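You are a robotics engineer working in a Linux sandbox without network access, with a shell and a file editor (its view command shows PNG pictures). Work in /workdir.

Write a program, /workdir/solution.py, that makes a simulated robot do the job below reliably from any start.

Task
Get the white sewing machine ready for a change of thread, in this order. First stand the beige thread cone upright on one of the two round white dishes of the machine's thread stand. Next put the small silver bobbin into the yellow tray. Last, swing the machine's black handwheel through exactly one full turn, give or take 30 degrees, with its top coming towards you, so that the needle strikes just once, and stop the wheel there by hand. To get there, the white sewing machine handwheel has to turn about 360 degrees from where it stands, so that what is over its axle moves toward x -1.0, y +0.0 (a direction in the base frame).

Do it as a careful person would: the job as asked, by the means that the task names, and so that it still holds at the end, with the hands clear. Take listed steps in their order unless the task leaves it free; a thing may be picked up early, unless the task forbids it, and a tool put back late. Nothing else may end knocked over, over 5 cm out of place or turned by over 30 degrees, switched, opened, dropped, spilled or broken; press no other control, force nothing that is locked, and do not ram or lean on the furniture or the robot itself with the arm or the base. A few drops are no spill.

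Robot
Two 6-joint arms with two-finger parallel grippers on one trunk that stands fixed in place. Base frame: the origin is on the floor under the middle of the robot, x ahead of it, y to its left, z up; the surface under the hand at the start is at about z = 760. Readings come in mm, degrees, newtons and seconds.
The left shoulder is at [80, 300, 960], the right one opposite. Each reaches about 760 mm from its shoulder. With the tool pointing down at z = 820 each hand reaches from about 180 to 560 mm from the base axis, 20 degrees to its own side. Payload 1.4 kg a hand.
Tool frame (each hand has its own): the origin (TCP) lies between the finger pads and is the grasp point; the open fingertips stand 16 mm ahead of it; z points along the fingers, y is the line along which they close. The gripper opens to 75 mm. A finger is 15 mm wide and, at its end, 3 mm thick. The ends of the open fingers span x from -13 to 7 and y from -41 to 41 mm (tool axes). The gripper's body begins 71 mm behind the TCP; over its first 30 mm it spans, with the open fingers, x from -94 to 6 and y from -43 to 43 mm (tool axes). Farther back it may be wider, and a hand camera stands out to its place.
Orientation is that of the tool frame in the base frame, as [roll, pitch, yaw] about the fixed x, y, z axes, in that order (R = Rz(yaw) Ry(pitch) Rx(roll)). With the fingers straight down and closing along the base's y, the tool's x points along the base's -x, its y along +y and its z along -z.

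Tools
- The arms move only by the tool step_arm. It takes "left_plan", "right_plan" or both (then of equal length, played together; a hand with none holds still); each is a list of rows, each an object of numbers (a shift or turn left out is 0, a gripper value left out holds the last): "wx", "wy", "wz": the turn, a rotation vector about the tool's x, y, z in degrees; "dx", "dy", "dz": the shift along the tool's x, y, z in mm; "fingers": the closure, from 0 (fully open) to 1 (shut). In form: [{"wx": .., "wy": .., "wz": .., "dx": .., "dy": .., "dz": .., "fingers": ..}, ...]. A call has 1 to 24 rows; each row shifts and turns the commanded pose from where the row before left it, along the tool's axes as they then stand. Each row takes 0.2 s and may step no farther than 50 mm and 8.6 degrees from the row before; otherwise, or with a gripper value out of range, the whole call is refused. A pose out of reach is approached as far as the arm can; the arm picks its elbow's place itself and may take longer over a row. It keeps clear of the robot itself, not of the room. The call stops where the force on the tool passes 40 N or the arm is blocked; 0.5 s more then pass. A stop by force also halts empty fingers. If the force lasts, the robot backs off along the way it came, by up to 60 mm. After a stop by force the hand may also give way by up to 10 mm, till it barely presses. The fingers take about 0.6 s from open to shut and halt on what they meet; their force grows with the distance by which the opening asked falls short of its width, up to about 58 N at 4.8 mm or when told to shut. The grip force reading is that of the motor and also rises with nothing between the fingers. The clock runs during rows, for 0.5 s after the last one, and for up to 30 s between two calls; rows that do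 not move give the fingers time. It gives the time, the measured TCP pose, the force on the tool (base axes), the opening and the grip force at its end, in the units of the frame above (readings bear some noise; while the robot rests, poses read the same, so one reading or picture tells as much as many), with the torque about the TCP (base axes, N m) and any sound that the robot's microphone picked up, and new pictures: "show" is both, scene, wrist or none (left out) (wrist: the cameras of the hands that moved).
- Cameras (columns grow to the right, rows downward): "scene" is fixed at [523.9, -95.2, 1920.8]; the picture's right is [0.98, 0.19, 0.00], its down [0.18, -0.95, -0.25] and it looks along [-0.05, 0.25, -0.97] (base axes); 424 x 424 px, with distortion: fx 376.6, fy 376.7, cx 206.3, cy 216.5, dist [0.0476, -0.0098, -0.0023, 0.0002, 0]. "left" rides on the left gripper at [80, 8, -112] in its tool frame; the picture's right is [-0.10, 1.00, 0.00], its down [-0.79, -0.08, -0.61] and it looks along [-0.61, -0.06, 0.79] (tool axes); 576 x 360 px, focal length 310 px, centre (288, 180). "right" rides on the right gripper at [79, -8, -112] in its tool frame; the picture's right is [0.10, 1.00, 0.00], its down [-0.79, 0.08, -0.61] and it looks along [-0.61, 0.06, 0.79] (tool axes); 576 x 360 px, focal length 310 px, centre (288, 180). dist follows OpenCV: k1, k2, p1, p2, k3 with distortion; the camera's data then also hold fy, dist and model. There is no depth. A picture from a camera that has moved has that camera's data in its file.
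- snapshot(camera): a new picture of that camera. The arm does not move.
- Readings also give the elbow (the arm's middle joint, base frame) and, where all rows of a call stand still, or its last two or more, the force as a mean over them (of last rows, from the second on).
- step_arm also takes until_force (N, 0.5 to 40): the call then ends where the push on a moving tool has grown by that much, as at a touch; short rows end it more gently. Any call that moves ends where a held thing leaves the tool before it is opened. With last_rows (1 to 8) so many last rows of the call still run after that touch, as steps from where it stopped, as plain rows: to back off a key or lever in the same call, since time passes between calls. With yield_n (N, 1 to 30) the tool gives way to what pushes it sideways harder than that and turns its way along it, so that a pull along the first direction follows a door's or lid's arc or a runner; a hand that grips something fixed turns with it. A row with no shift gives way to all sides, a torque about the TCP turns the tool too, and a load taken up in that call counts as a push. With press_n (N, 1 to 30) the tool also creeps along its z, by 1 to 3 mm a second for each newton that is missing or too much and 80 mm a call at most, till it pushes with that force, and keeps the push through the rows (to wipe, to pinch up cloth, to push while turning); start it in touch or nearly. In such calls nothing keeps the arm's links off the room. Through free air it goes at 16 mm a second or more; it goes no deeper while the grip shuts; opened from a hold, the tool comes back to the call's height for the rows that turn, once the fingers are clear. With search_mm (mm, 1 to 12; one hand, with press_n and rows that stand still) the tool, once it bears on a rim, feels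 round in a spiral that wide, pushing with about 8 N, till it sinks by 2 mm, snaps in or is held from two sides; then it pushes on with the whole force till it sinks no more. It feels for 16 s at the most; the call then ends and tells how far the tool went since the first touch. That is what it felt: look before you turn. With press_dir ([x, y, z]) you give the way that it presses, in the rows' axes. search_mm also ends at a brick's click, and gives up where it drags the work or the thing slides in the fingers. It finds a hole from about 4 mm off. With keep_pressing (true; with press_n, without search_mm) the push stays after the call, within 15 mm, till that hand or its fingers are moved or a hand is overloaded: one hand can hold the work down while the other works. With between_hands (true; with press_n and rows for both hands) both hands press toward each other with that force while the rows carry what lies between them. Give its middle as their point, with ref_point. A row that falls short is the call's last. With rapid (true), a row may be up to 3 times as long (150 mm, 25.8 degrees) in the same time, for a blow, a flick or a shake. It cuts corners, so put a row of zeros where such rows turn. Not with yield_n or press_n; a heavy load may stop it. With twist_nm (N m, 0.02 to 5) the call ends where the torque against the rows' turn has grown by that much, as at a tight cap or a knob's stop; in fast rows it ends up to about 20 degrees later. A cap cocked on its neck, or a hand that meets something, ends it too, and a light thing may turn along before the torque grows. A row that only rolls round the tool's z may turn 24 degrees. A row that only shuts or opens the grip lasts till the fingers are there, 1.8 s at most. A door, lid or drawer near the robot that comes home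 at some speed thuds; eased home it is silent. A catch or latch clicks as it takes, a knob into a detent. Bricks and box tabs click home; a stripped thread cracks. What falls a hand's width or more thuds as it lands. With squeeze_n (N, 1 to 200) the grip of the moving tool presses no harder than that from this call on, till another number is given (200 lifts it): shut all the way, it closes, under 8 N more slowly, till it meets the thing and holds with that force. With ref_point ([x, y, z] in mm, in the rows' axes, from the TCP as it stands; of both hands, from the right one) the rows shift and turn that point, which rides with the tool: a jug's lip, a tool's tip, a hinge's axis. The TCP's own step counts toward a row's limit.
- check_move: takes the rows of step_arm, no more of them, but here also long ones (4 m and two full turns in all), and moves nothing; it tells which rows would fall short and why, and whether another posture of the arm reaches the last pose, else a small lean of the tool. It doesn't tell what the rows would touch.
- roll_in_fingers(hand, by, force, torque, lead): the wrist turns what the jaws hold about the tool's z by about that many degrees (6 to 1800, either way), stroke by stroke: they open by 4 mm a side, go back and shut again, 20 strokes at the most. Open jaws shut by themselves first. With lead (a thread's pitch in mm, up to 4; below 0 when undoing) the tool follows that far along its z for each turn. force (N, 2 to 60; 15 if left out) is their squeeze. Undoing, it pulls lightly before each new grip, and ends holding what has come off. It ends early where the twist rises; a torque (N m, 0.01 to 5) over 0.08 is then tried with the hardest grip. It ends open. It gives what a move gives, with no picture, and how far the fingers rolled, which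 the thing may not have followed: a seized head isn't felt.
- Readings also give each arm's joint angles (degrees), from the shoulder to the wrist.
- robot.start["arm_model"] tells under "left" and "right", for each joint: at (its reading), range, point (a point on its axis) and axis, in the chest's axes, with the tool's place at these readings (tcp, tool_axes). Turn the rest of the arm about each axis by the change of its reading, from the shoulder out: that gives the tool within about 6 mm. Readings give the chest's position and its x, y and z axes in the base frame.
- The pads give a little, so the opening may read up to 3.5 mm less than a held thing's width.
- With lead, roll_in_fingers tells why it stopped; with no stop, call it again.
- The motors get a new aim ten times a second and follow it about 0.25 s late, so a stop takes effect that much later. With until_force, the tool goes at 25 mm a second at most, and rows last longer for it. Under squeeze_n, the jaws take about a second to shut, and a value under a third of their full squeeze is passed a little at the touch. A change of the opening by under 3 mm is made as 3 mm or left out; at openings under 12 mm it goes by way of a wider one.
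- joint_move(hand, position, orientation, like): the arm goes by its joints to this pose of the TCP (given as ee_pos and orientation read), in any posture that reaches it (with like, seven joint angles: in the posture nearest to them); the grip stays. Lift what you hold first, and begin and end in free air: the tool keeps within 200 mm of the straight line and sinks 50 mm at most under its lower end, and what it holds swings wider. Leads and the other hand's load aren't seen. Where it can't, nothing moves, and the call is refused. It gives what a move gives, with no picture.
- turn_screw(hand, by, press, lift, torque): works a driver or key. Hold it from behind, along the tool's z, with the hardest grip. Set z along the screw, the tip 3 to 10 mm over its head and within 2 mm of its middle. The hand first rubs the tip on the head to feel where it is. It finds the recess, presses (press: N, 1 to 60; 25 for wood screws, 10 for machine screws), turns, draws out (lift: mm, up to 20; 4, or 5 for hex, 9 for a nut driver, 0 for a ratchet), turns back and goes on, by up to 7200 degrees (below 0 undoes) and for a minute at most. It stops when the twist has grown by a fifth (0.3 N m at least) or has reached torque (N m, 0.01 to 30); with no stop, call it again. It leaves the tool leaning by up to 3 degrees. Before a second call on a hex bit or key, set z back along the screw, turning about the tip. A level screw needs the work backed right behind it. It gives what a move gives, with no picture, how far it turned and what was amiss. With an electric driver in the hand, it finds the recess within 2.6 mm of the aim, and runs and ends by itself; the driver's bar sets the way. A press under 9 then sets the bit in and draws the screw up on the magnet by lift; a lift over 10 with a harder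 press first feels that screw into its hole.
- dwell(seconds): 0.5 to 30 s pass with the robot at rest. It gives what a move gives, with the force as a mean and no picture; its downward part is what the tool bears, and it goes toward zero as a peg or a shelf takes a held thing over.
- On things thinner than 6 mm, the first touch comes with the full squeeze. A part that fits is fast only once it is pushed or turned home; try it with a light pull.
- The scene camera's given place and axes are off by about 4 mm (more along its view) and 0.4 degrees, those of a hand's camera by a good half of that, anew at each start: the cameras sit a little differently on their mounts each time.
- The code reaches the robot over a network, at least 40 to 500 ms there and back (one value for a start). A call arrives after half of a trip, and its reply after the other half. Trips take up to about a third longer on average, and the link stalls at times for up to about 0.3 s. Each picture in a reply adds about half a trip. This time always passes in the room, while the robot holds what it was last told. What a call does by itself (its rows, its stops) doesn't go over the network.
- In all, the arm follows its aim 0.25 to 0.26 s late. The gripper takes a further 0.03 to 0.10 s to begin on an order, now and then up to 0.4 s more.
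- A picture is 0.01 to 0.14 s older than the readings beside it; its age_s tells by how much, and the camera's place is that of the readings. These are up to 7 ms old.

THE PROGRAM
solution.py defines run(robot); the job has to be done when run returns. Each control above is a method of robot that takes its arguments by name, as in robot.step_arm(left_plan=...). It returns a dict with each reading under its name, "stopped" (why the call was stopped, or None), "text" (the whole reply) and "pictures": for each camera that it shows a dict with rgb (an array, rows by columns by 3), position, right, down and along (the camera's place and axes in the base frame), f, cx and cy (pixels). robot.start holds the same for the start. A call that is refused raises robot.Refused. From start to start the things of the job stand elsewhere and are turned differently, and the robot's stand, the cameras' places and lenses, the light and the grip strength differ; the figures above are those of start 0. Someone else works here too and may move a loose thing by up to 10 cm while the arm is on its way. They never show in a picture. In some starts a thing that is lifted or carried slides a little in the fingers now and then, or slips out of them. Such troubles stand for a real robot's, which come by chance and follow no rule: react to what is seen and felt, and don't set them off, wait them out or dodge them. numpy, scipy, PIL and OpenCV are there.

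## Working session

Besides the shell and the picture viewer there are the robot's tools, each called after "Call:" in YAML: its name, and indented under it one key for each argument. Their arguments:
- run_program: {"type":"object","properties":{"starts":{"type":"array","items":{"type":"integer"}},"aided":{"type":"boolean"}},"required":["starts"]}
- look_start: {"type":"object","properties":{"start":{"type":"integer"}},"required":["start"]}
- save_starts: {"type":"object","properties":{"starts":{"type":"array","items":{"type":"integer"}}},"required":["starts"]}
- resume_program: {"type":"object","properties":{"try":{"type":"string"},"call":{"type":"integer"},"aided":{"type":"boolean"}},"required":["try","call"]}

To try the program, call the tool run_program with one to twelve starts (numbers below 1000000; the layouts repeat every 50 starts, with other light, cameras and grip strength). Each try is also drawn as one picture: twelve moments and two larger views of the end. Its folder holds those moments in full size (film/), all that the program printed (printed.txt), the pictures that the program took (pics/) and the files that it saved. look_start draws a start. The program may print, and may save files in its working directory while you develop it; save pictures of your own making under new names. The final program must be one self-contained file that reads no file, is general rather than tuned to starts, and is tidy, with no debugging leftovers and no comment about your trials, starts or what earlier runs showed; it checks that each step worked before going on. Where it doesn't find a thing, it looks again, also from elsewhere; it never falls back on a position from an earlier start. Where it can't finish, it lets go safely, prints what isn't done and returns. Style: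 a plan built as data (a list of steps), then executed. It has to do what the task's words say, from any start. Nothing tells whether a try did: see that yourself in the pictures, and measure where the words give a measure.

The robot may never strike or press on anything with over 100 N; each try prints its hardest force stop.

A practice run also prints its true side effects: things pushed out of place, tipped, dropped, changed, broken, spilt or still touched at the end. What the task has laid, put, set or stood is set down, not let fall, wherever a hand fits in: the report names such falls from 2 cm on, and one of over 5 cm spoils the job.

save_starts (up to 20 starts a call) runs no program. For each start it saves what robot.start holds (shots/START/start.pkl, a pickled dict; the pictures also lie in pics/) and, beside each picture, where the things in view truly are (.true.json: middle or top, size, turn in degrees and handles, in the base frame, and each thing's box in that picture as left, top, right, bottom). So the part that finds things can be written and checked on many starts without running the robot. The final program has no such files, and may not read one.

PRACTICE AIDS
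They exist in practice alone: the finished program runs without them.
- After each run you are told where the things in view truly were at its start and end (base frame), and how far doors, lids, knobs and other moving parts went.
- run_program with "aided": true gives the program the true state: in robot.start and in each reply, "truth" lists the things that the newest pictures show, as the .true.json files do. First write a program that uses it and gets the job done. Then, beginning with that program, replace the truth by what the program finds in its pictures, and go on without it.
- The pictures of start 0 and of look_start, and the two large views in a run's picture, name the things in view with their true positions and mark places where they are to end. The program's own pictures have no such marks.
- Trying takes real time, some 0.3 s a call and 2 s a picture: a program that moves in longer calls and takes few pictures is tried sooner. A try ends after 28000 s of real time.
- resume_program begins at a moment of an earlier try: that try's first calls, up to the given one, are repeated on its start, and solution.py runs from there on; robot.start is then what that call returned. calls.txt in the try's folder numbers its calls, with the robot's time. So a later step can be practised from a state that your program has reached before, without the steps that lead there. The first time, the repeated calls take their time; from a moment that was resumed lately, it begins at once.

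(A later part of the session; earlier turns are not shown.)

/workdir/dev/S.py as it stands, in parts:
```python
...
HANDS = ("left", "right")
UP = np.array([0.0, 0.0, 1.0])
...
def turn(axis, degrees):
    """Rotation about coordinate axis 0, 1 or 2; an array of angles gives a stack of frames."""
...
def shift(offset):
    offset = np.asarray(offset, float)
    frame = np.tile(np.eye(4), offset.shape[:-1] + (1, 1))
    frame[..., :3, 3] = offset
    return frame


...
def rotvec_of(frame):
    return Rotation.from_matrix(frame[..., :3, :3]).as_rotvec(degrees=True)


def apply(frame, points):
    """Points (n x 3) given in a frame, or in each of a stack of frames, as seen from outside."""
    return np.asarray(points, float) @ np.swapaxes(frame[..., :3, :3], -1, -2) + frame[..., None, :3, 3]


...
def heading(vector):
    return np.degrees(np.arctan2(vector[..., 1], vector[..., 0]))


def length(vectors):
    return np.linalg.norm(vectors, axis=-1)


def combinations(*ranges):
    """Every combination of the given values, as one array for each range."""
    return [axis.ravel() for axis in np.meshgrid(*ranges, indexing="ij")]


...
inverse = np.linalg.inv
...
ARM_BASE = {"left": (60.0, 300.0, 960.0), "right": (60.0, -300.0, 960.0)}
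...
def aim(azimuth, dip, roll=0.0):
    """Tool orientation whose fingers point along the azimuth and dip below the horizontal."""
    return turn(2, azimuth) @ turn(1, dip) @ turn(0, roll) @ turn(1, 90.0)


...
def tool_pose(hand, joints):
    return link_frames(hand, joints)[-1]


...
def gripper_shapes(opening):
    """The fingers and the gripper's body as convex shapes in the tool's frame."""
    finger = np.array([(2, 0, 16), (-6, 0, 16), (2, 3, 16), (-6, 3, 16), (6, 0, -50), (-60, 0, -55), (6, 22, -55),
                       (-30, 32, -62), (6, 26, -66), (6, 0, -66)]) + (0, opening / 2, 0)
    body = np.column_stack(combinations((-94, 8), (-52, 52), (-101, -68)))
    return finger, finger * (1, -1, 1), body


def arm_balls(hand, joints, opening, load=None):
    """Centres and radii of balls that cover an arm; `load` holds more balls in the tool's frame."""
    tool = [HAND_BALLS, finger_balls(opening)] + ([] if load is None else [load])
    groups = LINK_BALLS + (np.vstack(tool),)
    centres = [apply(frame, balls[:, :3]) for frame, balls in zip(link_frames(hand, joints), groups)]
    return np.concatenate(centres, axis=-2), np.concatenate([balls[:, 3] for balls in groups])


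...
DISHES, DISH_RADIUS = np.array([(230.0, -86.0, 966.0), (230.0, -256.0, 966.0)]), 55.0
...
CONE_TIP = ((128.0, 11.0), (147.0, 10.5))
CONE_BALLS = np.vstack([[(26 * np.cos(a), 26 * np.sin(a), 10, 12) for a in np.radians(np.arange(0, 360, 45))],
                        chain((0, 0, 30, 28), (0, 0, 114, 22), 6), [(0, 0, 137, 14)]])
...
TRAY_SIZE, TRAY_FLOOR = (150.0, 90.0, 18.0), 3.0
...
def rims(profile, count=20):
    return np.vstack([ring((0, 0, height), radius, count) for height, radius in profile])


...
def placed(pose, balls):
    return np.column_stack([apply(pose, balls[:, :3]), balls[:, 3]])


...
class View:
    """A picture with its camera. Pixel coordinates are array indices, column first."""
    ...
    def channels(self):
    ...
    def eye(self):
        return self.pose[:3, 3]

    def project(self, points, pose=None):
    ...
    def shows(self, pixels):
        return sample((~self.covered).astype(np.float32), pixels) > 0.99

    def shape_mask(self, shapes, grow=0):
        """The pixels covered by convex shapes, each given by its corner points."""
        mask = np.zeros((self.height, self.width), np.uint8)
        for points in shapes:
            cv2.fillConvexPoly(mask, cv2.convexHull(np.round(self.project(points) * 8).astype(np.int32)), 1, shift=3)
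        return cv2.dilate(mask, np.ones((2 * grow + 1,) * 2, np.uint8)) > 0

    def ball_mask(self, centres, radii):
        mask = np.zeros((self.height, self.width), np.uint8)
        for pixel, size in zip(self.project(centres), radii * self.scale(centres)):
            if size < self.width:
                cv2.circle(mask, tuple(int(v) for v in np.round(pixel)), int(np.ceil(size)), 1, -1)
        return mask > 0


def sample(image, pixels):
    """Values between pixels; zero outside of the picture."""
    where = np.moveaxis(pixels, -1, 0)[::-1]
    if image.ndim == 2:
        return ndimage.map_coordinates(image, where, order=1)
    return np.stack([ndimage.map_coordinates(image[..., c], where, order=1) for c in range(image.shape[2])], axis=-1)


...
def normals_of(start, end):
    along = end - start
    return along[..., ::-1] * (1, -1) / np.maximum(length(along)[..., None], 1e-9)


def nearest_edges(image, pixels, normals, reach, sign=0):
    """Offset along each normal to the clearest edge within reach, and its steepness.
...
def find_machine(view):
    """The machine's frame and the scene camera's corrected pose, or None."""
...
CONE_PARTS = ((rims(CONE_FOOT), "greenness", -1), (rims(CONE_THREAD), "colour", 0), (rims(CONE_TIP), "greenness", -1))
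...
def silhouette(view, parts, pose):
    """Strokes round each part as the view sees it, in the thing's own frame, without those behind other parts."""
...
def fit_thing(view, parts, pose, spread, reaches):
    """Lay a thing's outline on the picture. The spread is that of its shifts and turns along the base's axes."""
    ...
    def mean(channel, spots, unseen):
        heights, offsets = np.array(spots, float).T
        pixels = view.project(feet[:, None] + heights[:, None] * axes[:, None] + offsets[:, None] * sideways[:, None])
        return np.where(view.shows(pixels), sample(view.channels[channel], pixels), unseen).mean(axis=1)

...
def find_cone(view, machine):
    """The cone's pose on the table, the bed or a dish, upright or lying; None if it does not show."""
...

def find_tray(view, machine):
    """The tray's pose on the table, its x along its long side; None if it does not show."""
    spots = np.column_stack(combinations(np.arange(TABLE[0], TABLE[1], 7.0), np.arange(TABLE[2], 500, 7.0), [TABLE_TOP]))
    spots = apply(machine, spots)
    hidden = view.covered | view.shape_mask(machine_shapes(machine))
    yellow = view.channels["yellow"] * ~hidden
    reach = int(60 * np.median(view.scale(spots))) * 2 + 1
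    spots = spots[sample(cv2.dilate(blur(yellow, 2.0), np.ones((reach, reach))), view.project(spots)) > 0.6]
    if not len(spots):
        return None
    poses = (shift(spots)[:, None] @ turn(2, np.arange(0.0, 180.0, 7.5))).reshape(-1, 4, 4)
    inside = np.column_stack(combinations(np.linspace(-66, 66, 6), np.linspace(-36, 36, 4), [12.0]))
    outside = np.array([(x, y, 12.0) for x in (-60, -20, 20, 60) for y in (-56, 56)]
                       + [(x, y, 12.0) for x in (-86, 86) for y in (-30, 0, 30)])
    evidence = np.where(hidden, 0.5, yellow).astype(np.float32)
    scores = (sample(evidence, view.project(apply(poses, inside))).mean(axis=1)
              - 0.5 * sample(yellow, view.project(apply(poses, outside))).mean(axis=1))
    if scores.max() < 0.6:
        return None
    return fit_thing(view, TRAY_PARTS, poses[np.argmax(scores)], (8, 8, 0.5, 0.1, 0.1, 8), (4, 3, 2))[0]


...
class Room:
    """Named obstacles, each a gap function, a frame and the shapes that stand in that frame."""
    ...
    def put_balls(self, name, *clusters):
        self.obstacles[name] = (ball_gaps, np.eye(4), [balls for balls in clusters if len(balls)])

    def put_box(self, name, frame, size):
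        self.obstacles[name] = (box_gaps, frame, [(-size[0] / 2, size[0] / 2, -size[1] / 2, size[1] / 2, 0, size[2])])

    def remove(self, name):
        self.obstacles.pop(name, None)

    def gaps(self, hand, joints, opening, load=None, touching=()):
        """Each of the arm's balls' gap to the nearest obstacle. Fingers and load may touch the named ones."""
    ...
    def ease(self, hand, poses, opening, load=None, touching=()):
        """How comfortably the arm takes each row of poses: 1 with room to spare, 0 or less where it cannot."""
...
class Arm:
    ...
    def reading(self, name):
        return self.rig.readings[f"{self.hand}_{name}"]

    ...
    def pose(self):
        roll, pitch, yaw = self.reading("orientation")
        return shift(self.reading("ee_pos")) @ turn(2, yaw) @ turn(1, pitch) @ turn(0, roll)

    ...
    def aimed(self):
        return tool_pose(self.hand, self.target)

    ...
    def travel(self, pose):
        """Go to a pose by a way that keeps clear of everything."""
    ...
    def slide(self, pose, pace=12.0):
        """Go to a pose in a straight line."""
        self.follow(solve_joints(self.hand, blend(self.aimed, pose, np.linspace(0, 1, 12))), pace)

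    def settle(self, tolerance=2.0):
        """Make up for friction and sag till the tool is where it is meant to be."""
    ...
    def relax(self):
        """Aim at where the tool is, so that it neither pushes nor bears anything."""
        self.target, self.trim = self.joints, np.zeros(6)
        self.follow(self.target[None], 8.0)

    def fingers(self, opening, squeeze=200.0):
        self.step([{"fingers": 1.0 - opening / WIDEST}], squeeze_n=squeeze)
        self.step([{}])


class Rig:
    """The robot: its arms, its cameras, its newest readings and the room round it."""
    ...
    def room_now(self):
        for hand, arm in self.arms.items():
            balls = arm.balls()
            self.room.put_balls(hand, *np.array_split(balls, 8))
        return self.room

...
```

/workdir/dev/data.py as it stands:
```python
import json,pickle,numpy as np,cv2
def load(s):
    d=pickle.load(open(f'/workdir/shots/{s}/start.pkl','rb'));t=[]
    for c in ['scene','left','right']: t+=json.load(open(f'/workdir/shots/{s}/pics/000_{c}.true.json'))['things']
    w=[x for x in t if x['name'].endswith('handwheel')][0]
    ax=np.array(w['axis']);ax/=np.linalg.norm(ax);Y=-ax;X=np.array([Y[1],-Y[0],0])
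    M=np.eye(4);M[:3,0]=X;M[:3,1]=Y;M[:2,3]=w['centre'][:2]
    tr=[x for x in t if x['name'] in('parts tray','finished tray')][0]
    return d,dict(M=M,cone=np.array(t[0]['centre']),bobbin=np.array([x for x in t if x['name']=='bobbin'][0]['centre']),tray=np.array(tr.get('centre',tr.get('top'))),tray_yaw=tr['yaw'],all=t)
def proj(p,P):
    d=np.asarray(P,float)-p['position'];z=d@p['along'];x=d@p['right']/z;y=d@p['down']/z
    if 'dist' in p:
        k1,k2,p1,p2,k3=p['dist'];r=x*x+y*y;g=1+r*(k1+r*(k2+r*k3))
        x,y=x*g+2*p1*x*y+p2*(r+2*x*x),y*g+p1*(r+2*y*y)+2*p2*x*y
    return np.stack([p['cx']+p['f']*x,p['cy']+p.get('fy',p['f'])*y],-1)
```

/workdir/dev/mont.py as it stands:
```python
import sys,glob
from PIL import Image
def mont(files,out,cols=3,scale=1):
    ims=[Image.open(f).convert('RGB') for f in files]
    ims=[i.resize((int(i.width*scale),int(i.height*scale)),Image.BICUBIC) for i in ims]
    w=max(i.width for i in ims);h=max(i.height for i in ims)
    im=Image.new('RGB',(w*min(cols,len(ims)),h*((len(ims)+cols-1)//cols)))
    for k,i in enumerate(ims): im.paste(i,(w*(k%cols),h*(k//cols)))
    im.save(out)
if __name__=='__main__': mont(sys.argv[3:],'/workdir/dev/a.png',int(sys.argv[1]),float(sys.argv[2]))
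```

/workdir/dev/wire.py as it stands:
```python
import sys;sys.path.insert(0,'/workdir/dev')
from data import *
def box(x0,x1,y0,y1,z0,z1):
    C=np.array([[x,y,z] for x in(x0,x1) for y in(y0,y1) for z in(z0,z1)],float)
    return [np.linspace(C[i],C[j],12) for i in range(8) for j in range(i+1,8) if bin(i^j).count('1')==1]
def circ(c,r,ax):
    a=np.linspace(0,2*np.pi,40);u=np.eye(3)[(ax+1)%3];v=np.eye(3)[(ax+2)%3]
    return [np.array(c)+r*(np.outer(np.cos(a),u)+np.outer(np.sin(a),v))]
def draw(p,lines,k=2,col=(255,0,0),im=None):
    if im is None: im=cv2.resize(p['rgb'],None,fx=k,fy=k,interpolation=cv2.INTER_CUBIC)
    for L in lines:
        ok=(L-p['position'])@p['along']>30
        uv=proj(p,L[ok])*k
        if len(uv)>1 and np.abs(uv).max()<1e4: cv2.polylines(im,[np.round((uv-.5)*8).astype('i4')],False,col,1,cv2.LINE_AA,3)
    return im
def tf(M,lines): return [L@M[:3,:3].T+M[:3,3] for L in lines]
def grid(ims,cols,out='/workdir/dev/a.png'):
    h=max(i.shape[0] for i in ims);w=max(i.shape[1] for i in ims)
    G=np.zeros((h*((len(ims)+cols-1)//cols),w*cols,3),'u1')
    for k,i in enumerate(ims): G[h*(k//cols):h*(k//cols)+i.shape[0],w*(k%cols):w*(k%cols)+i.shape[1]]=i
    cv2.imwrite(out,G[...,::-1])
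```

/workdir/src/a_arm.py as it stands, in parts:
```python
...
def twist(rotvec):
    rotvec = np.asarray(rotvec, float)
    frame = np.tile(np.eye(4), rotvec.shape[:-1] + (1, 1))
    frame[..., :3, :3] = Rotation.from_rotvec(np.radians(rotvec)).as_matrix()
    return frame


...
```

```bash
cd /workdir && cat > dev/harness.py <<'E'
"""dev only: logs every reply and builds solution.py"""
import pickle,time,traceback,numpy as np
class Logged:
    def __init__(s,robot): s._r=robot;s.start=robot.start;s.Refused=robot.Refused;s.log=[('start',{},robot.start)];s.notes=[]
    def __getattr__(s,name):
        f=getattr(s._r,name)
        def g(**kw):
            r=f(**kw);s.log.append((name,kw,r));return r
        return g
    def note(s,tag,**kw): s.notes.append((len(s.log)-1,tag,kw))
    def save(s): pickle.dump((s.log,s.notes),open('log.pkl','wb'))
def wrapped(run):
    def go(robot):
        np.set_printoptions(precision=1,suppress=True,linewidth=170)
        L=Logged(robot)
        try: run(L)
        except Exception: traceback.print_exc(limit=-4)
        finally: L.save()
    return go
E
cat > dev/build.py <<'E'
import glob,sys,re
def text(dev=True):
    s=''.join(open(f).read() for f in sorted(glob.glob('/workdir/src/?_*.py')))
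    return s if dev else ''.join(l for l in s.splitlines(True) if not l.rstrip().endswith('# DEV'))
if __name__=='__main__':
    open('/workdir/dev/S.py','w').write(text())
    if len(sys.argv)>1:
        if sys.argv[1]=='final': open('/workdir/solution.py','w').write(text(False))
        else:
            extra=open(sys.argv[2]).read() if len(sys.argv)>2 else ''
            open('/workdir/solution.py','w').write(text()+extra+"\n\nimport sys;sys.path.insert(0,'/workdir/dev')\nimport harness\nrun=harness.wrapped(run)\n")
E
cat > dev/x1.py <<'E'


PARKED = np.array([0.0, -15.0, 105.0, 78.0, 90.0, 0.0])
def backed(pose, back, up):
    way = pose[..., :3, 2] * (1, 1, 0)
    return shift(up * UP - back * way / length(way)[..., None]) @ pose
def park(rig, arm, swing=60):
    if rig.room.gaps(arm.hand, arm.target, arm.opening).min() < 0:
        arm.slide(shift((1000 - arm.aimed[2, 3]) * UP) @ arm.aimed @ turn(1, -10), 25)
    arm.travel(tool_pose(arm.hand, PARKED - [swing, 0, 0, 0, 0, 0]))
def say(tag, arm):
    m = inverse(arm.aimed) @ arm.pose
    print(tag, 't', arm.rig.readings['time'], arm.pose[:3, 3], 'miss', arm.pose[:3, 3] - arm.aimed[:3, 3], rotvec_of(m), 'trim', arm.trim, 'op', arm.opening, arm.reading('ft_force'))
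def run(robot):
    rig = Rig(robot)
    v = rig.look('scene'); M, cam = find_machine(v); rig.camera_fix = inverse(v.pose) @ cam; rig.room = Room(M)
    for h in HANDS: park(rig, rig.arms[h])
    rig.camera_fix = np.eye(4)
    v = rig.look('scene'); M, cam = find_machine(v); rig.camera_fix = inverse(v.pose) @ cam; rig.room = room = Room(M); v.pose = cam
    robot.note('survey', M=M, fix=rig.camera_fix)
    cone = find_cone(v, M); tray = find_tray(v, M); room.put_box('tray', tray, TRAY_SIZE)
    best = (-9,)
    rig.room_now()
    for h in HANDS:
        az = np.arange(-130, 131, 10.)
        g = shift(cone[:3, 3] + 110 * UP) @ aim(az, 13) @ shift([0, 0, 3])
        e1 = room.ease(h, np.stack([g, backed(g, 80, 25), backed(g, 0, 25)], 1), 75) - 0.001 * np.abs(az - heading(cone[:3, 3] - ARM_BASE[h]))
        for D in apply(M, DISHES):
            p = shift(D + 110 * UP) @ aim(az, 6) @ shift([0, 0, -12])
            e2 = room.ease(h, np.stack([p, backed(p, 80, 20), backed(p, 0, 30)], 1), 75)
            if min(e1.max(), e2.max()) + 0.1 * e2.max() > best[0]: best = (min(e1.max(), e2.max()) + 0.1 * e2.max(), h, g[e1.argmax()], p[e2.argmax()], az[e1.argmax()], az[e2.argmax()])
    e, h, g, p = best[:4]; arm = rig.arms[h]; print(e, h, best[4:])
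    room.put_balls('cone', placed(cone, CONE_BALLS))
    def look(tag):
        say(tag, arm); rig.look(h); robot.note(tag, hand=h, cone=cone)
    arm.travel(backed(g, 80, 25) @ turn(1, 15)); arm.settle(); look('far dipped')
    arm.slide(backed(g, 80, 25)); say('a', arm); arm.settle(); look('far')
    arm.slide(backed(g, 40, 8)); say('a', arm); arm.settle(); look('near')
    arm.slide(g); say('a', arm); arm.settle(); look('at')
    arm.fingers(0, 30); look('shut')
    room.remove('cone'); arm.load = placed(inverse(g) @ cone, CONE_BALLS)
    arm.slide(backed(g, 0, 30)); say('lift', arm); arm.settle(); look('lifted')
    arm.travel(backed(p, 0, 35)); say('over', arm); arm.settle(); look('over'); rig.look('scene'); robot.note('over scene')
    for z in range(25, -30, -6):
        arm.slide(backed(p, 0, z)); say(z, arm)
    arm.relax(); look('relaxed')
    arm.fingers(75); arm.load = None; look('open')
    arm.slide(backed(arm.aimed, 80, 15)); look('back')
    room.put_balls('cone', placed(p @ inverse(g) @ cone, CONE_BALLS))
    park(rig, arm)
    v = rig.look('scene'); print(apply(inverse(M), [find_cone(v, M)[:3, 3]])); robot.note('after')
E
python dev/build.py dev dev/x1.py
```

```text
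(no output)
```

Call:
run_program:
  starts: [10]
  aided: true

```text
start 10: the program ran to its end; ended at 71 s after 54 calls; force stops 0; side effects: none; picture: runs/012_start10/film.png
truly, at the start (base frame, mm): thread cone middle [615.0, -115.0, 853.0], turned 38.0 degrees; white sewing machine thread stand top [765.0, -120.0, 966.0], turned -90.0 degrees; bobbin middle [411.0, -34.0, 785.0], turned -111.0 degrees; finished tray top [330.0, 55.0, 783.0], turned -88.0 degrees; white sewing machine handwheel middle [535.0, 51.0, 1005.0], turned to -0.0 degrees (shut 0.0, open 360.0); thread cone middle [380.0, -370.0, 845.0], turned 177.0 degrees; seam tape roll middle [550.0, -380.0, 766.0], turned 90.0 degrees; oil can middle [500.0, -500.0, 853.0], turned 130.0 degrees; white sewing machine reverse lever middle [457.0, 148.0, 855.0], turned to 0.0 degrees (shut 0.0, open 30.0); white sewing machine stitch dial middle [465.0, 135.0, 930.0], turned to 90.0 degrees (shut 0.0, open 180.0); thread cone middle [700.0, -400.0, 833.0], turned 27.0 degrees; white sewing machine bobbin cover middle [535.0, 353.0, 799.0], slid to 0.0 (shut 0.0, open 70.0); cross screwdriver middle [720.0, -315.0, 772.0], turned -180.0 degrees; parts tray middle [330.0, 55.0, 789.0], turned -88.0 degrees; white sewing machine foot lifter middle [496.0, 515.0, 912.0], turned to -0.0 degrees (shut 0.0, open 60.0); white sewing machine presser foot middle [543.0, 460.0, 831.0], slid to -0.0 (shut 0.0, open 18.0)
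truly, at the end (base frame, mm): thread cone middle [769.0, -202.0, 1039.0], turned 38.0 degrees; white sewing machine thread stand top [765.0, -120.0, 966.0], turned -90.0 degrees; bobbin middle [411.0, -34.0, 785.0], turned -111.0 degrees; finished tray top [330.0, 55.0, 783.0], turned -88.0 degrees; white sewing machine handwheel middle [535.0, 51.0, 1005.0], turned to -0.0 degrees (shut 0.0, open 360.0); thread cone middle [380.0, -370.0, 845.0], turned 177.0 degrees; white sewing machine foot lifter middle [496.0, 515.0, 912.0], turned to -0.0 degrees (shut 0.0, open 60.0); oil can middle [500.0, -500.0, 853.0], turned 130.0 degrees; notepad middle [420.0, -640.0, 764.0], turned 100.0 degrees; white sewing machine presser foot middle [543.0, 460.0, 831.0], slid to -0.0 (shut 0.0, open 18.0)
truly, parts that move: white sewing machine handwheel turns from 0 (shut) to 360 (open) degrees: -0 at the start, -0 to -0 on the way, -0 at the end; white sewing machine reverse lever turns from 0 (shut) to 30 (open) degrees: 0 at the start, 0 to 0 on the way, 0 at the end; white sewing machine stitch dial turns from 0 (shut) to 180 (open) degrees: 90 at the start, 90 to 90 on the way, 90 at the end; white sewing machine bobbin cover slides from 0 (shut) to 70 (open) mm: 0 at the start, 0 to 0 on the way, 0 at the end; white sewing machine foot lifter turns from 0 (shut) to 60 (open) degrees: -0 at the start, -0 to -0 on the way, -0 at the end; white sewing machine presser foot slides from 0 (shut) to 18 (open) mm: -0 at the start, -0 to -0 on the way, -0 at the end; white sewing machine table power switch turns from 0 (shut) to 90 (open) degrees: 0 at the start, 0 to 0 on the way, 0 at the end
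 ] [ 0.2 -0.3  0. ] trim [ 0.1  0.5 -0.4  0.2  0.2  0.4] op 75.0 [-0.8, -0.6, 0.0]
shut t 34.2 [ 600.9 -120.2  887.8] miss [ 0.2  0.5 -1.5] [-0.   0.2  0.3] trim [ 0.1  0.5 -0.4  0.2  0.2  0.4] op 42.6 [-2.8, -0.7, 1.8]
lift t 35.9 [ 594.2 -123.   891.8] miss [ -6.5  -2.3 -27.5] [-0.1  3.6  0.3] trim [ 0.1  0.5 -0.4  0.2  0.2  0.4] op 43.6 [-0.4, -0.7, -3.1]
lifted t 39.4 [ 600.4 -120.4  918.6] miss [-0.3  0.3 -0.7] [0.3 0.4 0.1] trim [ 0.2 -1.9 -1.  -3.4  0.5 -0.1] op 42.8 [0.4, 0.9, -2.8]
over t 44.3 [ 733.1 -213.4 1126.7] miss [-4.3  2.4 14.4] [ 0.4 -0.9 -0. ] trim [ 0.2 -1.9 -1.  -3.4  0.5 -0.1] op 42.8 [-14.5, -0.9, -7.2]
over t 48.2 [ 738.5 -215.9 1108.5] miss [ 1.1 -0.1 -3.8] [-0.1  0.4  0. ] trim [-0.2 -0.7 -0.9 -3.  -0.1  0. ] op 42.8 [-3.4, 0.2, -2.6]
25 t 49.7 [ 739.  -215.9 1101.9] miss [ 1.6 -0.1 -0.4] [-0.1  0.4  0. ] trim [-0.2 -0.7 -0.9 -3.  -0.1  0. ] op 42.8 [3.6, 1.4, 0.2]
19 t 50.5 [ 739.4 -216.2 1091.9] miss [ 2.  -0.4 -4.4] [-0.1  0.6  0.1] trim [-0.2 -0.7 -0.9 -3.  -0.1  0. ] op 42.8 [0.8, 1.0, -2.0]
13 t 51.4 [ 739.6 -215.7 1085.3] miss [ 2.2  0.1 -5. ] [-0.1  0.6  0.1] trim [-0.2 -0.7 -0.9 -3.  -0.1  0. ] op 42.8 [5.1, 0.5, 1.7]
7 t 52.2 [ 739.9 -215.6 1078.4] miss [ 2.5  0.2 -5.9] [-0.1  0.4  0. ] trim [-0.2 -0.7 -0.9 -3.  -0.1  0. ] op 42.8 [6.7, 1.7, -0.1]
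1 t 53.0 [ 740.9 -215.9 1078. ] miss [ 3.5 -0.1 -0.3] [-0.1 -0.7 -0.3] trim [-0.2 -0.7 -0.9 -3.  -0.1  0. ] op 42.8 [7.9, 0.5, 1.4]
-5 t 53.9 [ 741.8 -215.4 1077.5] miss [4.4 0.4 5.2] [-0.1 -1.5 -0.4] trim [-0.2 -0.7 -0.9 -3.  -0.1  0. ] op 42.6 [9.1, 1.1, 0.7]
-11 t 54.9 [ 741.9 -214.  1077. ] miss [ 4.5  1.8 10.7] [-0.3 -2.2 -0.7] trim [-0.2 -0.7 -0.9 -3.  -0.1  0. ] op 42.4 [10.4, 1.0, 3.3]
-17 t 55.8 [ 741.2 -214.2 1076.4] miss [ 3.8  1.6 16.1] [-0.2 -2.9 -0.8] trim [-0.2 -0.7 -0.9 -3.  -0.1  0. ] op 42.4 [7.3, -0.8, 3.0]
-23 t 56.6 [ 741.9 -214.8 1075.9] miss [ 4.5  1.  21.6] [-0.2 -3.8 -0.8] trim [-0.2 -0.7 -0.9 -3.  -0.1  0. ] op 42.4 [6.9, 0.0, 0.7]
-29 t 57.5 [ 742.2 -214.4 1075.4] miss [ 4.8  1.4 27.1] [-0.2 -4.3 -0.9] trim [-0.2 -0.7 -0.9 -3.  -0.1  0. ] op 42.2 [5.6, 0.0, 2.1]
relaxed t 58.3 [ 742.  -212.6 1075.4] miss [-0.   1.6 -0.3] [-0.1  0.1  0. ] trim [0. 0. 0. 0. 0. 0.] op 42.2 [1.7, 0.0, 0.4]
open t 60.4 [ 742.  -212.7 1075.4] miss [-0.   1.5 -0.3] [-0.1  0.1  0. ] trim [0. 0. 0. 0. 0. 0.] op 75.0 [0.5, -0.6, 0.6]
back t 63.0 [ 669.4 -239.5 1083.9] miss [ 2.4  2.3 -6.8] [0.  0.8 0.4] trim [0. 0. 0. 0. 0. 0.] op 75.0 [5.7, 0.8, 1.1]
[[ 235.3 -253.9  966. ]]
```

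```bash
cd /workdir && head -12 runs/012_start10/printed.txt; python dev/mont.py 3 1 $(ls runs/012_start10/pics/*_right.png | tail -n +2) $(ls runs/012_start10/pics/*_scene.png | tail -n 2)
```

```text
0.8723228416738993 right (np.float64(20.0), np.float64(20.0))
far dipped t 21.5 [ 526.  -148.   914.6] miss [0.5 0.1 0.3] [-0.2  0.1 -0.4] trim [-0.2  0.2  0.3 -0.3 -0.5 -0.4] op 75.0 [-0.3, 0.7, 1.8]
a t 24.3 [ 526.2 -147.4  916.4] miss [0.7 0.7 2.1] [-0.  -0.1 -0.6] trim [-0.2  0.2  0.3 -0.3 -0.5 -0.4] op 75.0 [-0.4, 1.0, 3.6]
far t 25.2 [ 525.7 -147.9  914.4] miss [0.2 0.2 0.1] [-0.1 -0.  -0.4] trim [-0.3  0.5  0.4 -0.6 -0.5  0. ] op 75.0 [-0.1, 0.5, 2.2]
a t 27.0 [ 559.2 -137.8  892.6] miss [-3.9 -3.4 -4.7] [-0.1  0.5 -0.3] trim [-0.3  0.5  0.4 -0.6 -0.5  0. ] op 75.0 [-3.8, -0.5, 2.5]
near t 27.9 [ 563.3 -135.7  898. ] miss [ 0.2 -1.3  0.7] [-0.1 -0.2 -0.2] trim [-0.1  0.5 -0.5 -0.2 -0.2  0.4] op 75.0 [-5.6, -2.1, 2.9]
a t 29.7 [ 602.4 -121.3  892.7] miss [ 1.7 -0.6  3.4] [-0.3 -0.7  0. ] trim [-0.1  0.5 -0.5 -0.2 -0.2  0.4] op 75.0 [-4.1, -1.4, 2.0]
at t 30.6 [ 602.  -120.9  890.3] miss [ 1.3 -0.2  1. ] [ 0.2 -0.3  0. ] trim [ 0.1  0.5 -0.4  0.2  0.2  0.4] op 75.0 [-0.8, -0.6, 0.0]
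shut t 34.2 [ 600.9 -120.2  887.8] miss [ 0.2  0.5 -1.5] [-0.   0.2  0.3] trim [ 0.1  0.5 -0.4  0.2  0.2  0.4] op 42.6 [-2.8, -0.7, 1.8]
lift t 35.9 [ 594.2 -123.   891.8] miss [ -6.5  -2.3 -27.5] [-0.1  3.6  0.3] trim [ 0.1  0.5 -0.4  0.2  0.2  0.4] op 43.6 [-0.4, -0.7, -3.1]
lifted t 39.4 [ 600.4 -120.4  918.6] miss [-0.3  0.3 -0.7] [0.3 0.4 0.1] trim [ 0.2 -1.9 -1.  -3.4  0.5 -0.1] op 42.8 [0.4, 0.9, -2.8]
over t 44.3 [ 733.1 -213.4 1126.7] miss [-4.3  2.4 14.4] [ 0.4 -0.9 -0. ] trim [ 0.2 -1.9 -1.  -3.4  0.5 -0.1] op 42.8 [-14.5, -0.9, -7.2]
```

View /workdir/dev/a.png

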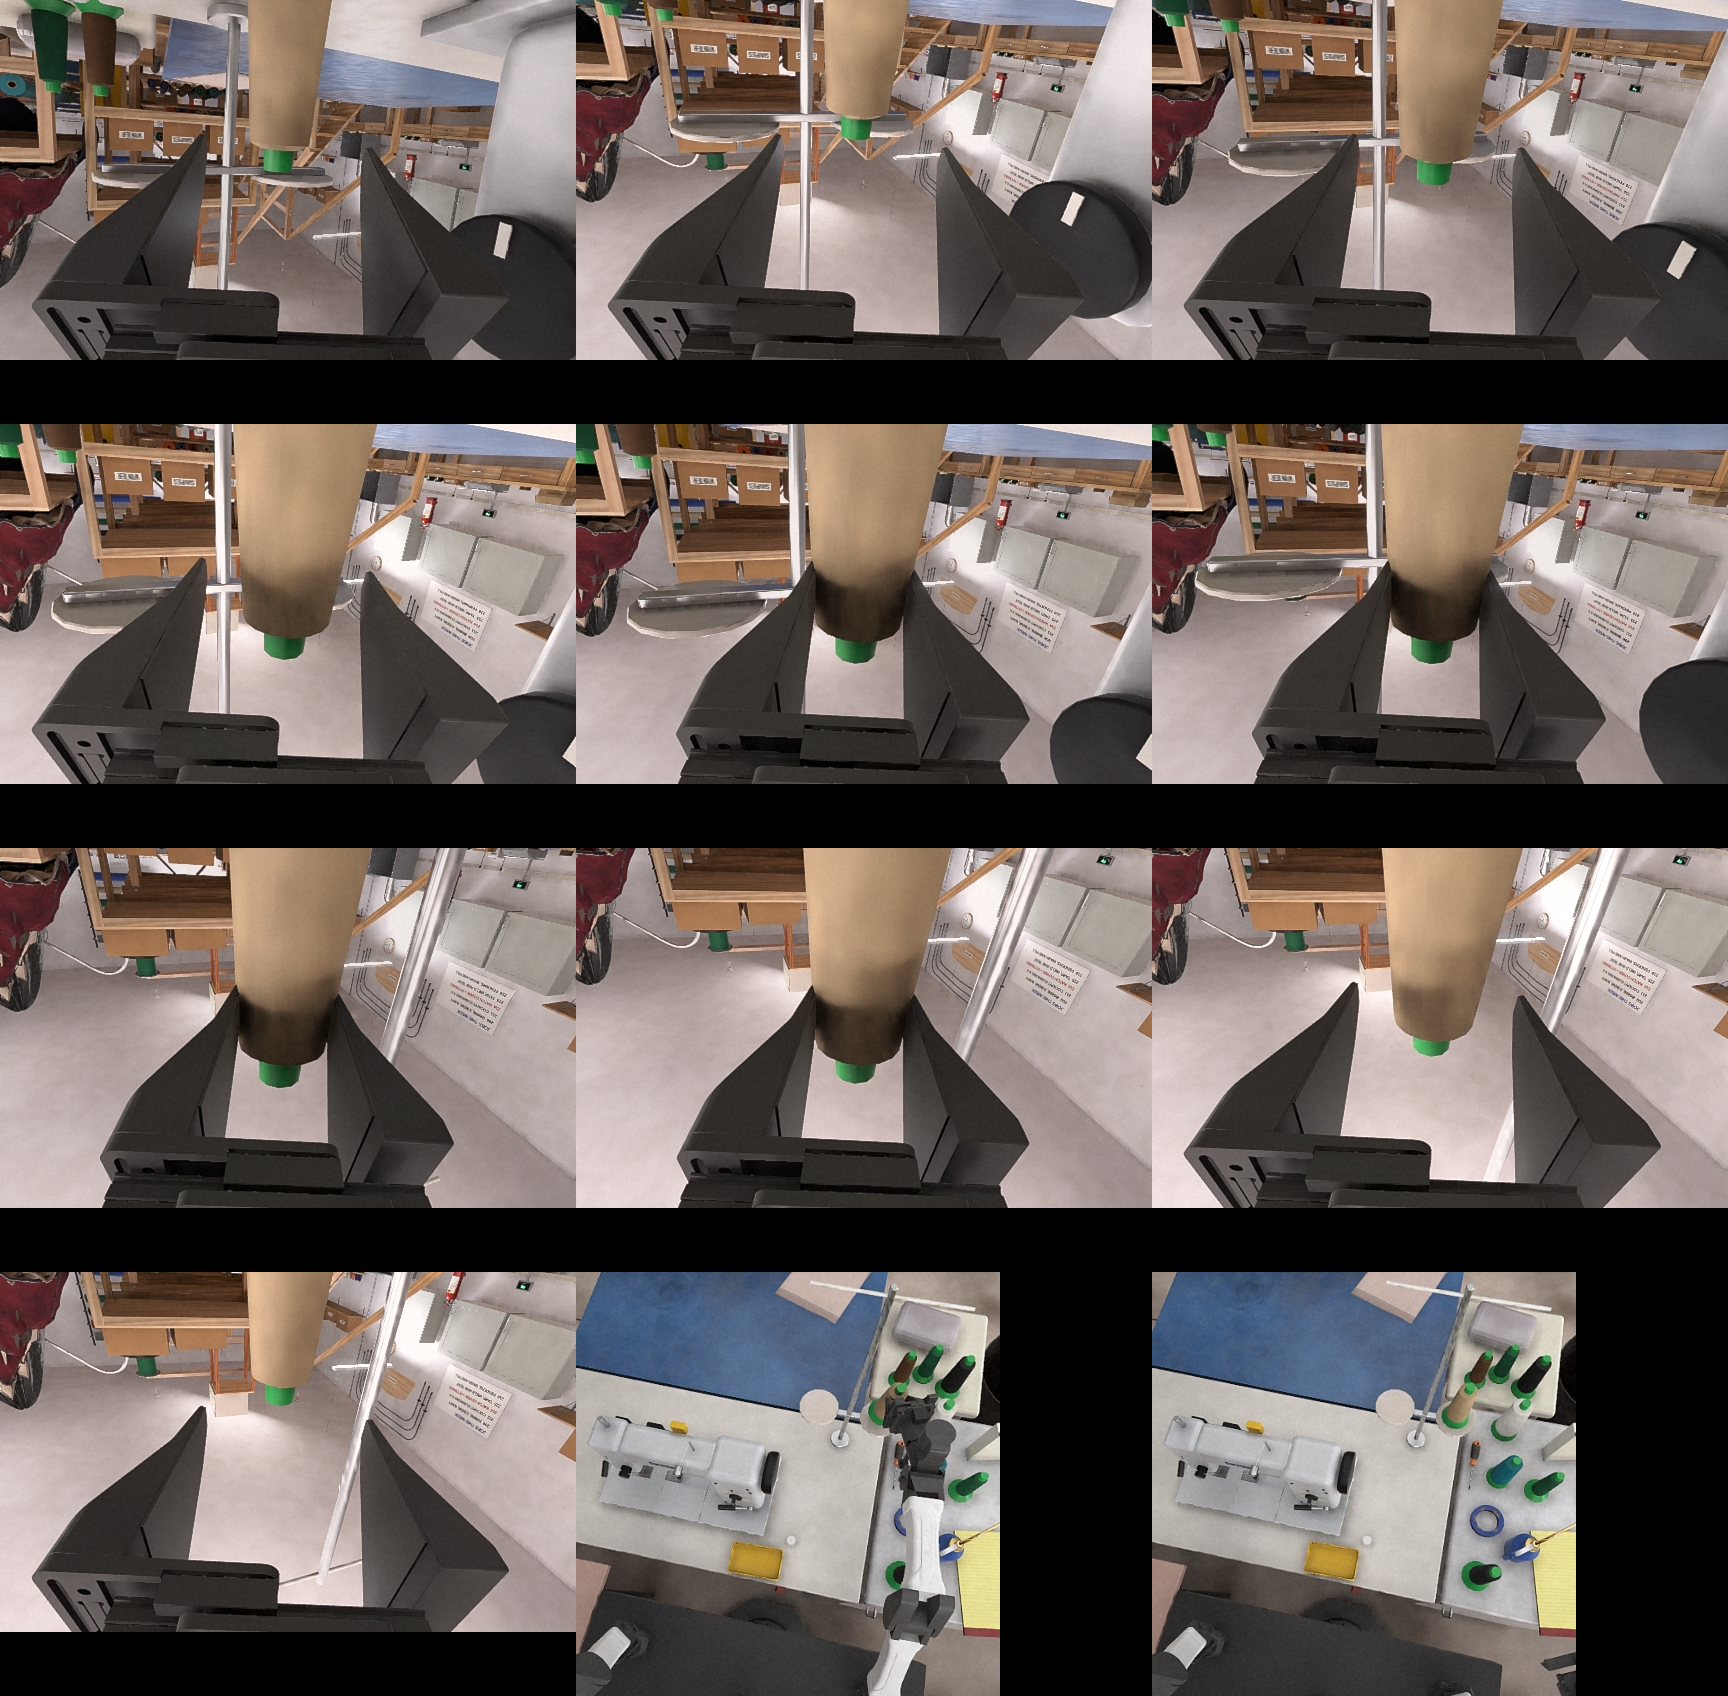

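```bash
cd /workdir && python - <<'E'
p='/workdir/src/d_find.py';s=open(p).read()
s=s.replace('''def find_tray(''','''def sight_cone(view, guess):
    """The cone's pose from close by, found by its green tip and leaning about like `guess`; or None."""
    count, labels = cv2.connectedComponents((view.channels["green"] > 0.5).astype(np.uint8))
    found = []
    for label in np.flatnonzero(np.bincount(labels.ravel())[1:] > 100) + 1:
        rays = view.rays(np.argwhere(labels == label)[:, ::-1])
        middle = rays.mean(axis=0)
        sideways = np.cross(middle, guess[:3, 2])
        distance = 2 * CONE_TIP[0][1] / np.ptp(rays @ sideways / length(sideways))
        pose = shift(view.eye + distance * middle - apply(guess, [(0, 0, 139)])[0]) @ guess
        if 90 < distance < 500:
            pose, share = fit_thing(view, CONE_PARTS, pose, (12, 12, 12, 5, 5, 5), (10, 7, 5, 3, 2, 2))
            inside = view.project(apply(pose, np.column_stack(combinations((-12, 0, 12), (-12, 0, 12), (60, 75, 90)))))
            beige = sample(view.channels["beige"], inside[view.shows(inside)])
            if share > 0.5 and beige.size and beige.mean() > 0.4:
                found.append((share, pose))
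    return max(found, key=lambda item: item[0])[1] if found else None


def find_tray(''')
open(p,'w').write(s)
E
python dev/build.py; cat > dev/logs.py <<'E'
import sys,glob,pickle;sys.path[:0]=['/workdir/dev']
from wire import *
import S
from S import *
np.set_printoptions(precision=1,suppress=True,linewidth=170)
def logs(*runs):
    for n in runs:
        for f in sorted(glob.glob(f'/workdir/runs/{n:03d}_*/log.pkl')): yield (f.split('/')[-2],*pickle.load(open(f,'rb')))
def tool(r,h):
    ro,pi,ya=r[h+'_orientation'];return shift(r[h+'_ee_pos'])@turn(2,ya)@turn(1,pi)@turn(0,ro)
def joints(r,h): return np.array(r[h+'_joint angles'])[[0,1,3,4,5,6]]
def view_at(log,i,cam,fix=None):
    while cam not in (log[i][2].get('pictures') or {}): i-=1
    r={}
    for k in range(i+1): r.update(log[k][2])
    v=View(log[i][2]['pictures'][cam])
    if fix is not None: v.pose=v.pose@fix
    for h in HANDS:
        if h==cam: v.covered|=v.shape_mask([apply(tool(r,h),x) for x in gripper_shapes(r[h+'_opening'])],8)
        else: v.covered|=v.ball_mask(*arm_balls(h,joints(r,h),r[h+'_opening']))
    return v,r
def overlay(v,items,k=1,col=(255,0,0)):
    im=cv2.resize(v.rgb.astype('u1'),None,fx=k,fy=k,interpolation=cv2.INTER_CUBIC)
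    for parts,pose in items:
        if pose is None: continue
        for x,y in (v.project(apply(pose,silhouette(v,parts,pose)[0]))+.5)*k-.5:
            if 0<=x<im.shape[1]-1 and 0<=y<im.shape[0]-1: im[int(round(y)),int(round(x))]=col
    return im
def truth(r,name): return [x for x in r.get('truth',[]) if x['name']==name]
E
cat > dev/t_cone.py <<'E'
from logs import *
ims=[]
for name,log,notes in logs(12):
    for i,tag,kw in notes:
        if 'cone' not in kw: continue
        v,r=view_at(log,i,kw['hand']);T=tool(r,kw['hand'])
        c=sight_cone(v,kw['cone'])
        if c is None: print(tag,None);ims.append(overlay(v,[]));continue
        p=apply(c,[(0,0,110)])
        print(tag,p[0],'in tool',apply(inverse(T),p)[0],'axis',np.degrees(c[:2,2]),[x['centre'] for x in truth(r,'thread cone')][:1])
        ims.append(overlay(v,[(CONE_PARTS,c)],2)[:560,340:800])
grid(ims[:8],4)
E
cd dev; python t_cone.py
```

```text
far dipped [ 592.3 -127.4  889.1] in tool [-10.1  -3.7  73.2] axis [1.5 1.1] [[615.0, -115.0, 853.0]]
far [ 592.2 -127.8  884. ] in tool [14.  -3.8 74.4] axis [1.5 1.6] [[615.0, -115.0, 853.0]]
near [ 596.2 -125.   882.4] in tool [ 7.6 -1.2 37.2] axis [2.2 1.5] [[615.0, -115.0, 853.0]]
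at [ 598.6 -122.2  880.1] in tool [10.7 -0.1 -1.3] axis [0.5 0.9] [[615.0, -115.0, 853.0]]
shut [ 605.1 -120.6  886.5] in tool [ 0.4 -1.9  4. ] axis [5.3 2.2] [[615.0, -115.0, 854.0]]
lifted [ 604.8 -120.9  918.2] in tool [-0.5 -1.9  4. ] axis [4.7 2. ] [[615.0, -115.0, 884.0]]
over [ 743.5 -215.8 1108.3] in tool [-0.3 -1.6  4.7] axis [-1.2  0.2] [[756.0, -206.0, 1074.0]]
relaxed [ 747.1 -212.7 1074.9] in tool [ 0.4 -1.9  4.8] axis [-1.9  0.5] [[760.0, -205.0, 1043.0]]
open [ 753.4 -211.3 1063.7] in tool [11.4 -2.5 11.5] axis [0.3 1.1] [[769.0, -202.0, 1039.0]]
back [ 747.5 -215.5 1067.3] in tool [13.1 -4.3 82.2] axis [3.4 1.9] [[769.0, -202.0, 1039.0]]
```

View /workdir/dev/a.png

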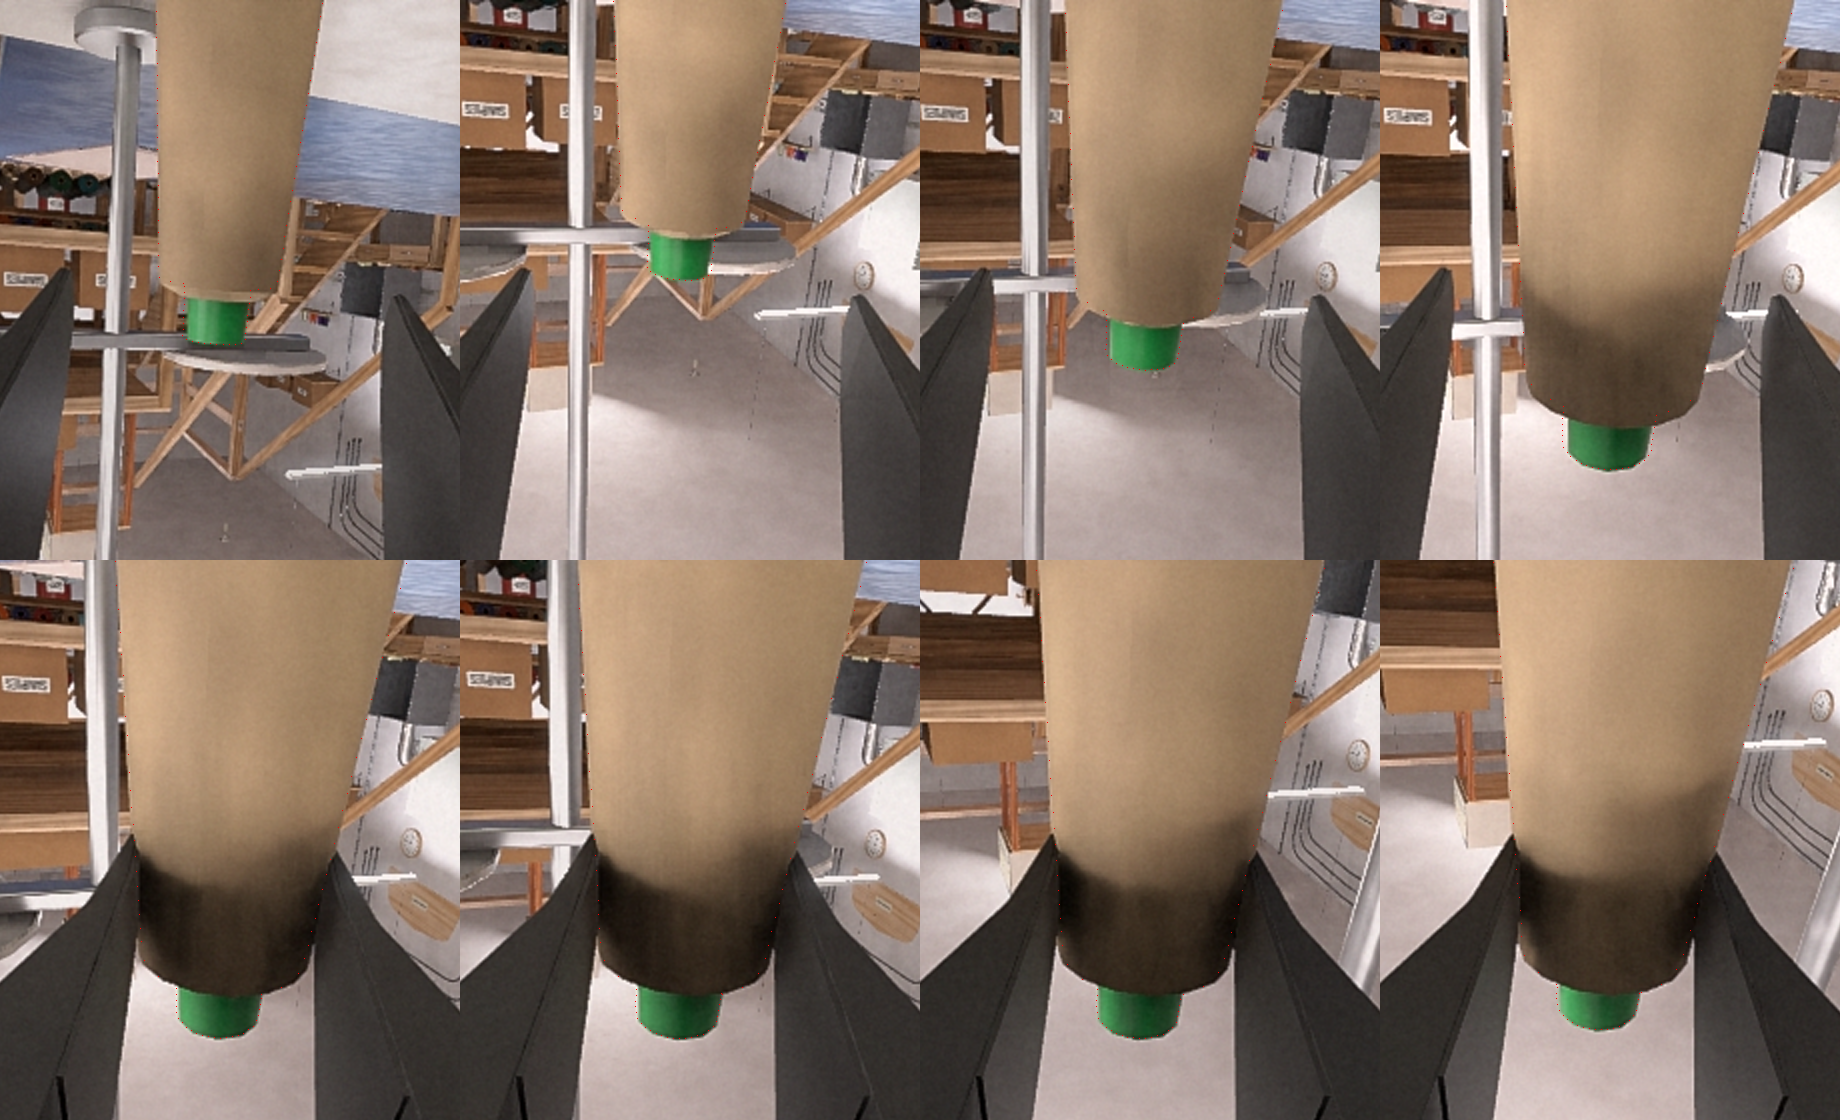

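```bash
cd /workdir/dev && cat > t_cone2.py <<'E'
from logs import *
from scipy.optimize import least_squares
np.set_printoptions(precision=2)
name,log,notes=next(logs(12));V=[]
for i,tag,kw in notes:
    if tag in('far dipped','far','near','at'):
        v,r=view_at(log,i,kw['hand']);c=sight_cone(v,kw['cone'])
        st,en,ow=silhouette(v,CONE_PARTS,c);px=v.project(apply(c,st));n=normals_of(px,v.project(apply(c,en)))
        pts=[]
        for o in(1,2):
            m=(ow==o)&v.shows(px+3*n)&v.shows(px-3*n);off,stp=nearest_edges(v.channels[CONE_PARTS[o][1]],px[m],n[m],3,CONE_PARTS[o][2]);pts.append((px[m]+off[:,None]*n[m])[stp>.03])
        V.append((v,pts))
def res(p):
    pose=shift(p[:3])@twist([p[3],p[4],0]);r0,r1,h,t0,t1=p[5:10];out=[]
    for k,(v,pts) in enumerate(V):
        d=p[10+6*k:16+6*k];cam=v.pose@shift(d[:3])@twist(d[3:])
        for prof,P in zip((((16,r0),(h,r1)),((h,t0),(147,t1))),pts):
            hull=cv2.convexHull(v.project(apply(pose,rims(prof,60)),cam).astype('f4'))[:,0].astype(float)
            px=v.project(apply(pose,rims(prof,60)),cam);idx=cv2.convexHull(px.astype('f4'),returnPoints=False).ravel();a=px[idx];n=normals_of(a,np.roll(a,-1,0))
            out.append(((P[:,None]-a)*n).sum(-1).max(1))
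        out.append(d/[.7,.7,.7,.2,.2,.2])
    return np.concatenate(out)
p0=np.r_[610,-120,780,0,0,29,21,128,12,11,np.zeros(24)]
f=least_squares(res,p0,loss='soft_l1',diff_step=None,x_scale=1.0,method='trf');print(f.x[:10],f.x[10:].reshape(4,6),np.std(f.fun));print(np.sqrt(np.diag(np.linalg.inv(f.jac.T@f.jac)))[:10])
E
python t_cone2.py
```

```text
[ 614.95 -118.78  782.56   -0.88    0.38   29.56   22.19  126.87   11.72   10.5 ] [[ 0.36 -0.12 -0.21  0.06  0.11  0.06]
 [ 0.55  0.11  0.27 -0.08  0.18  0.03]
 [-0.1   0.07 -0.02 -0.02 -0.02 -0.01]
 [-1.79 -0.12  0.    0.04 -0.17 -0.03]] 0.559682151647374
[2.93 1.35 1.07 0.56 1.34 0.42 0.31 0.57 0.36 0.24]
```

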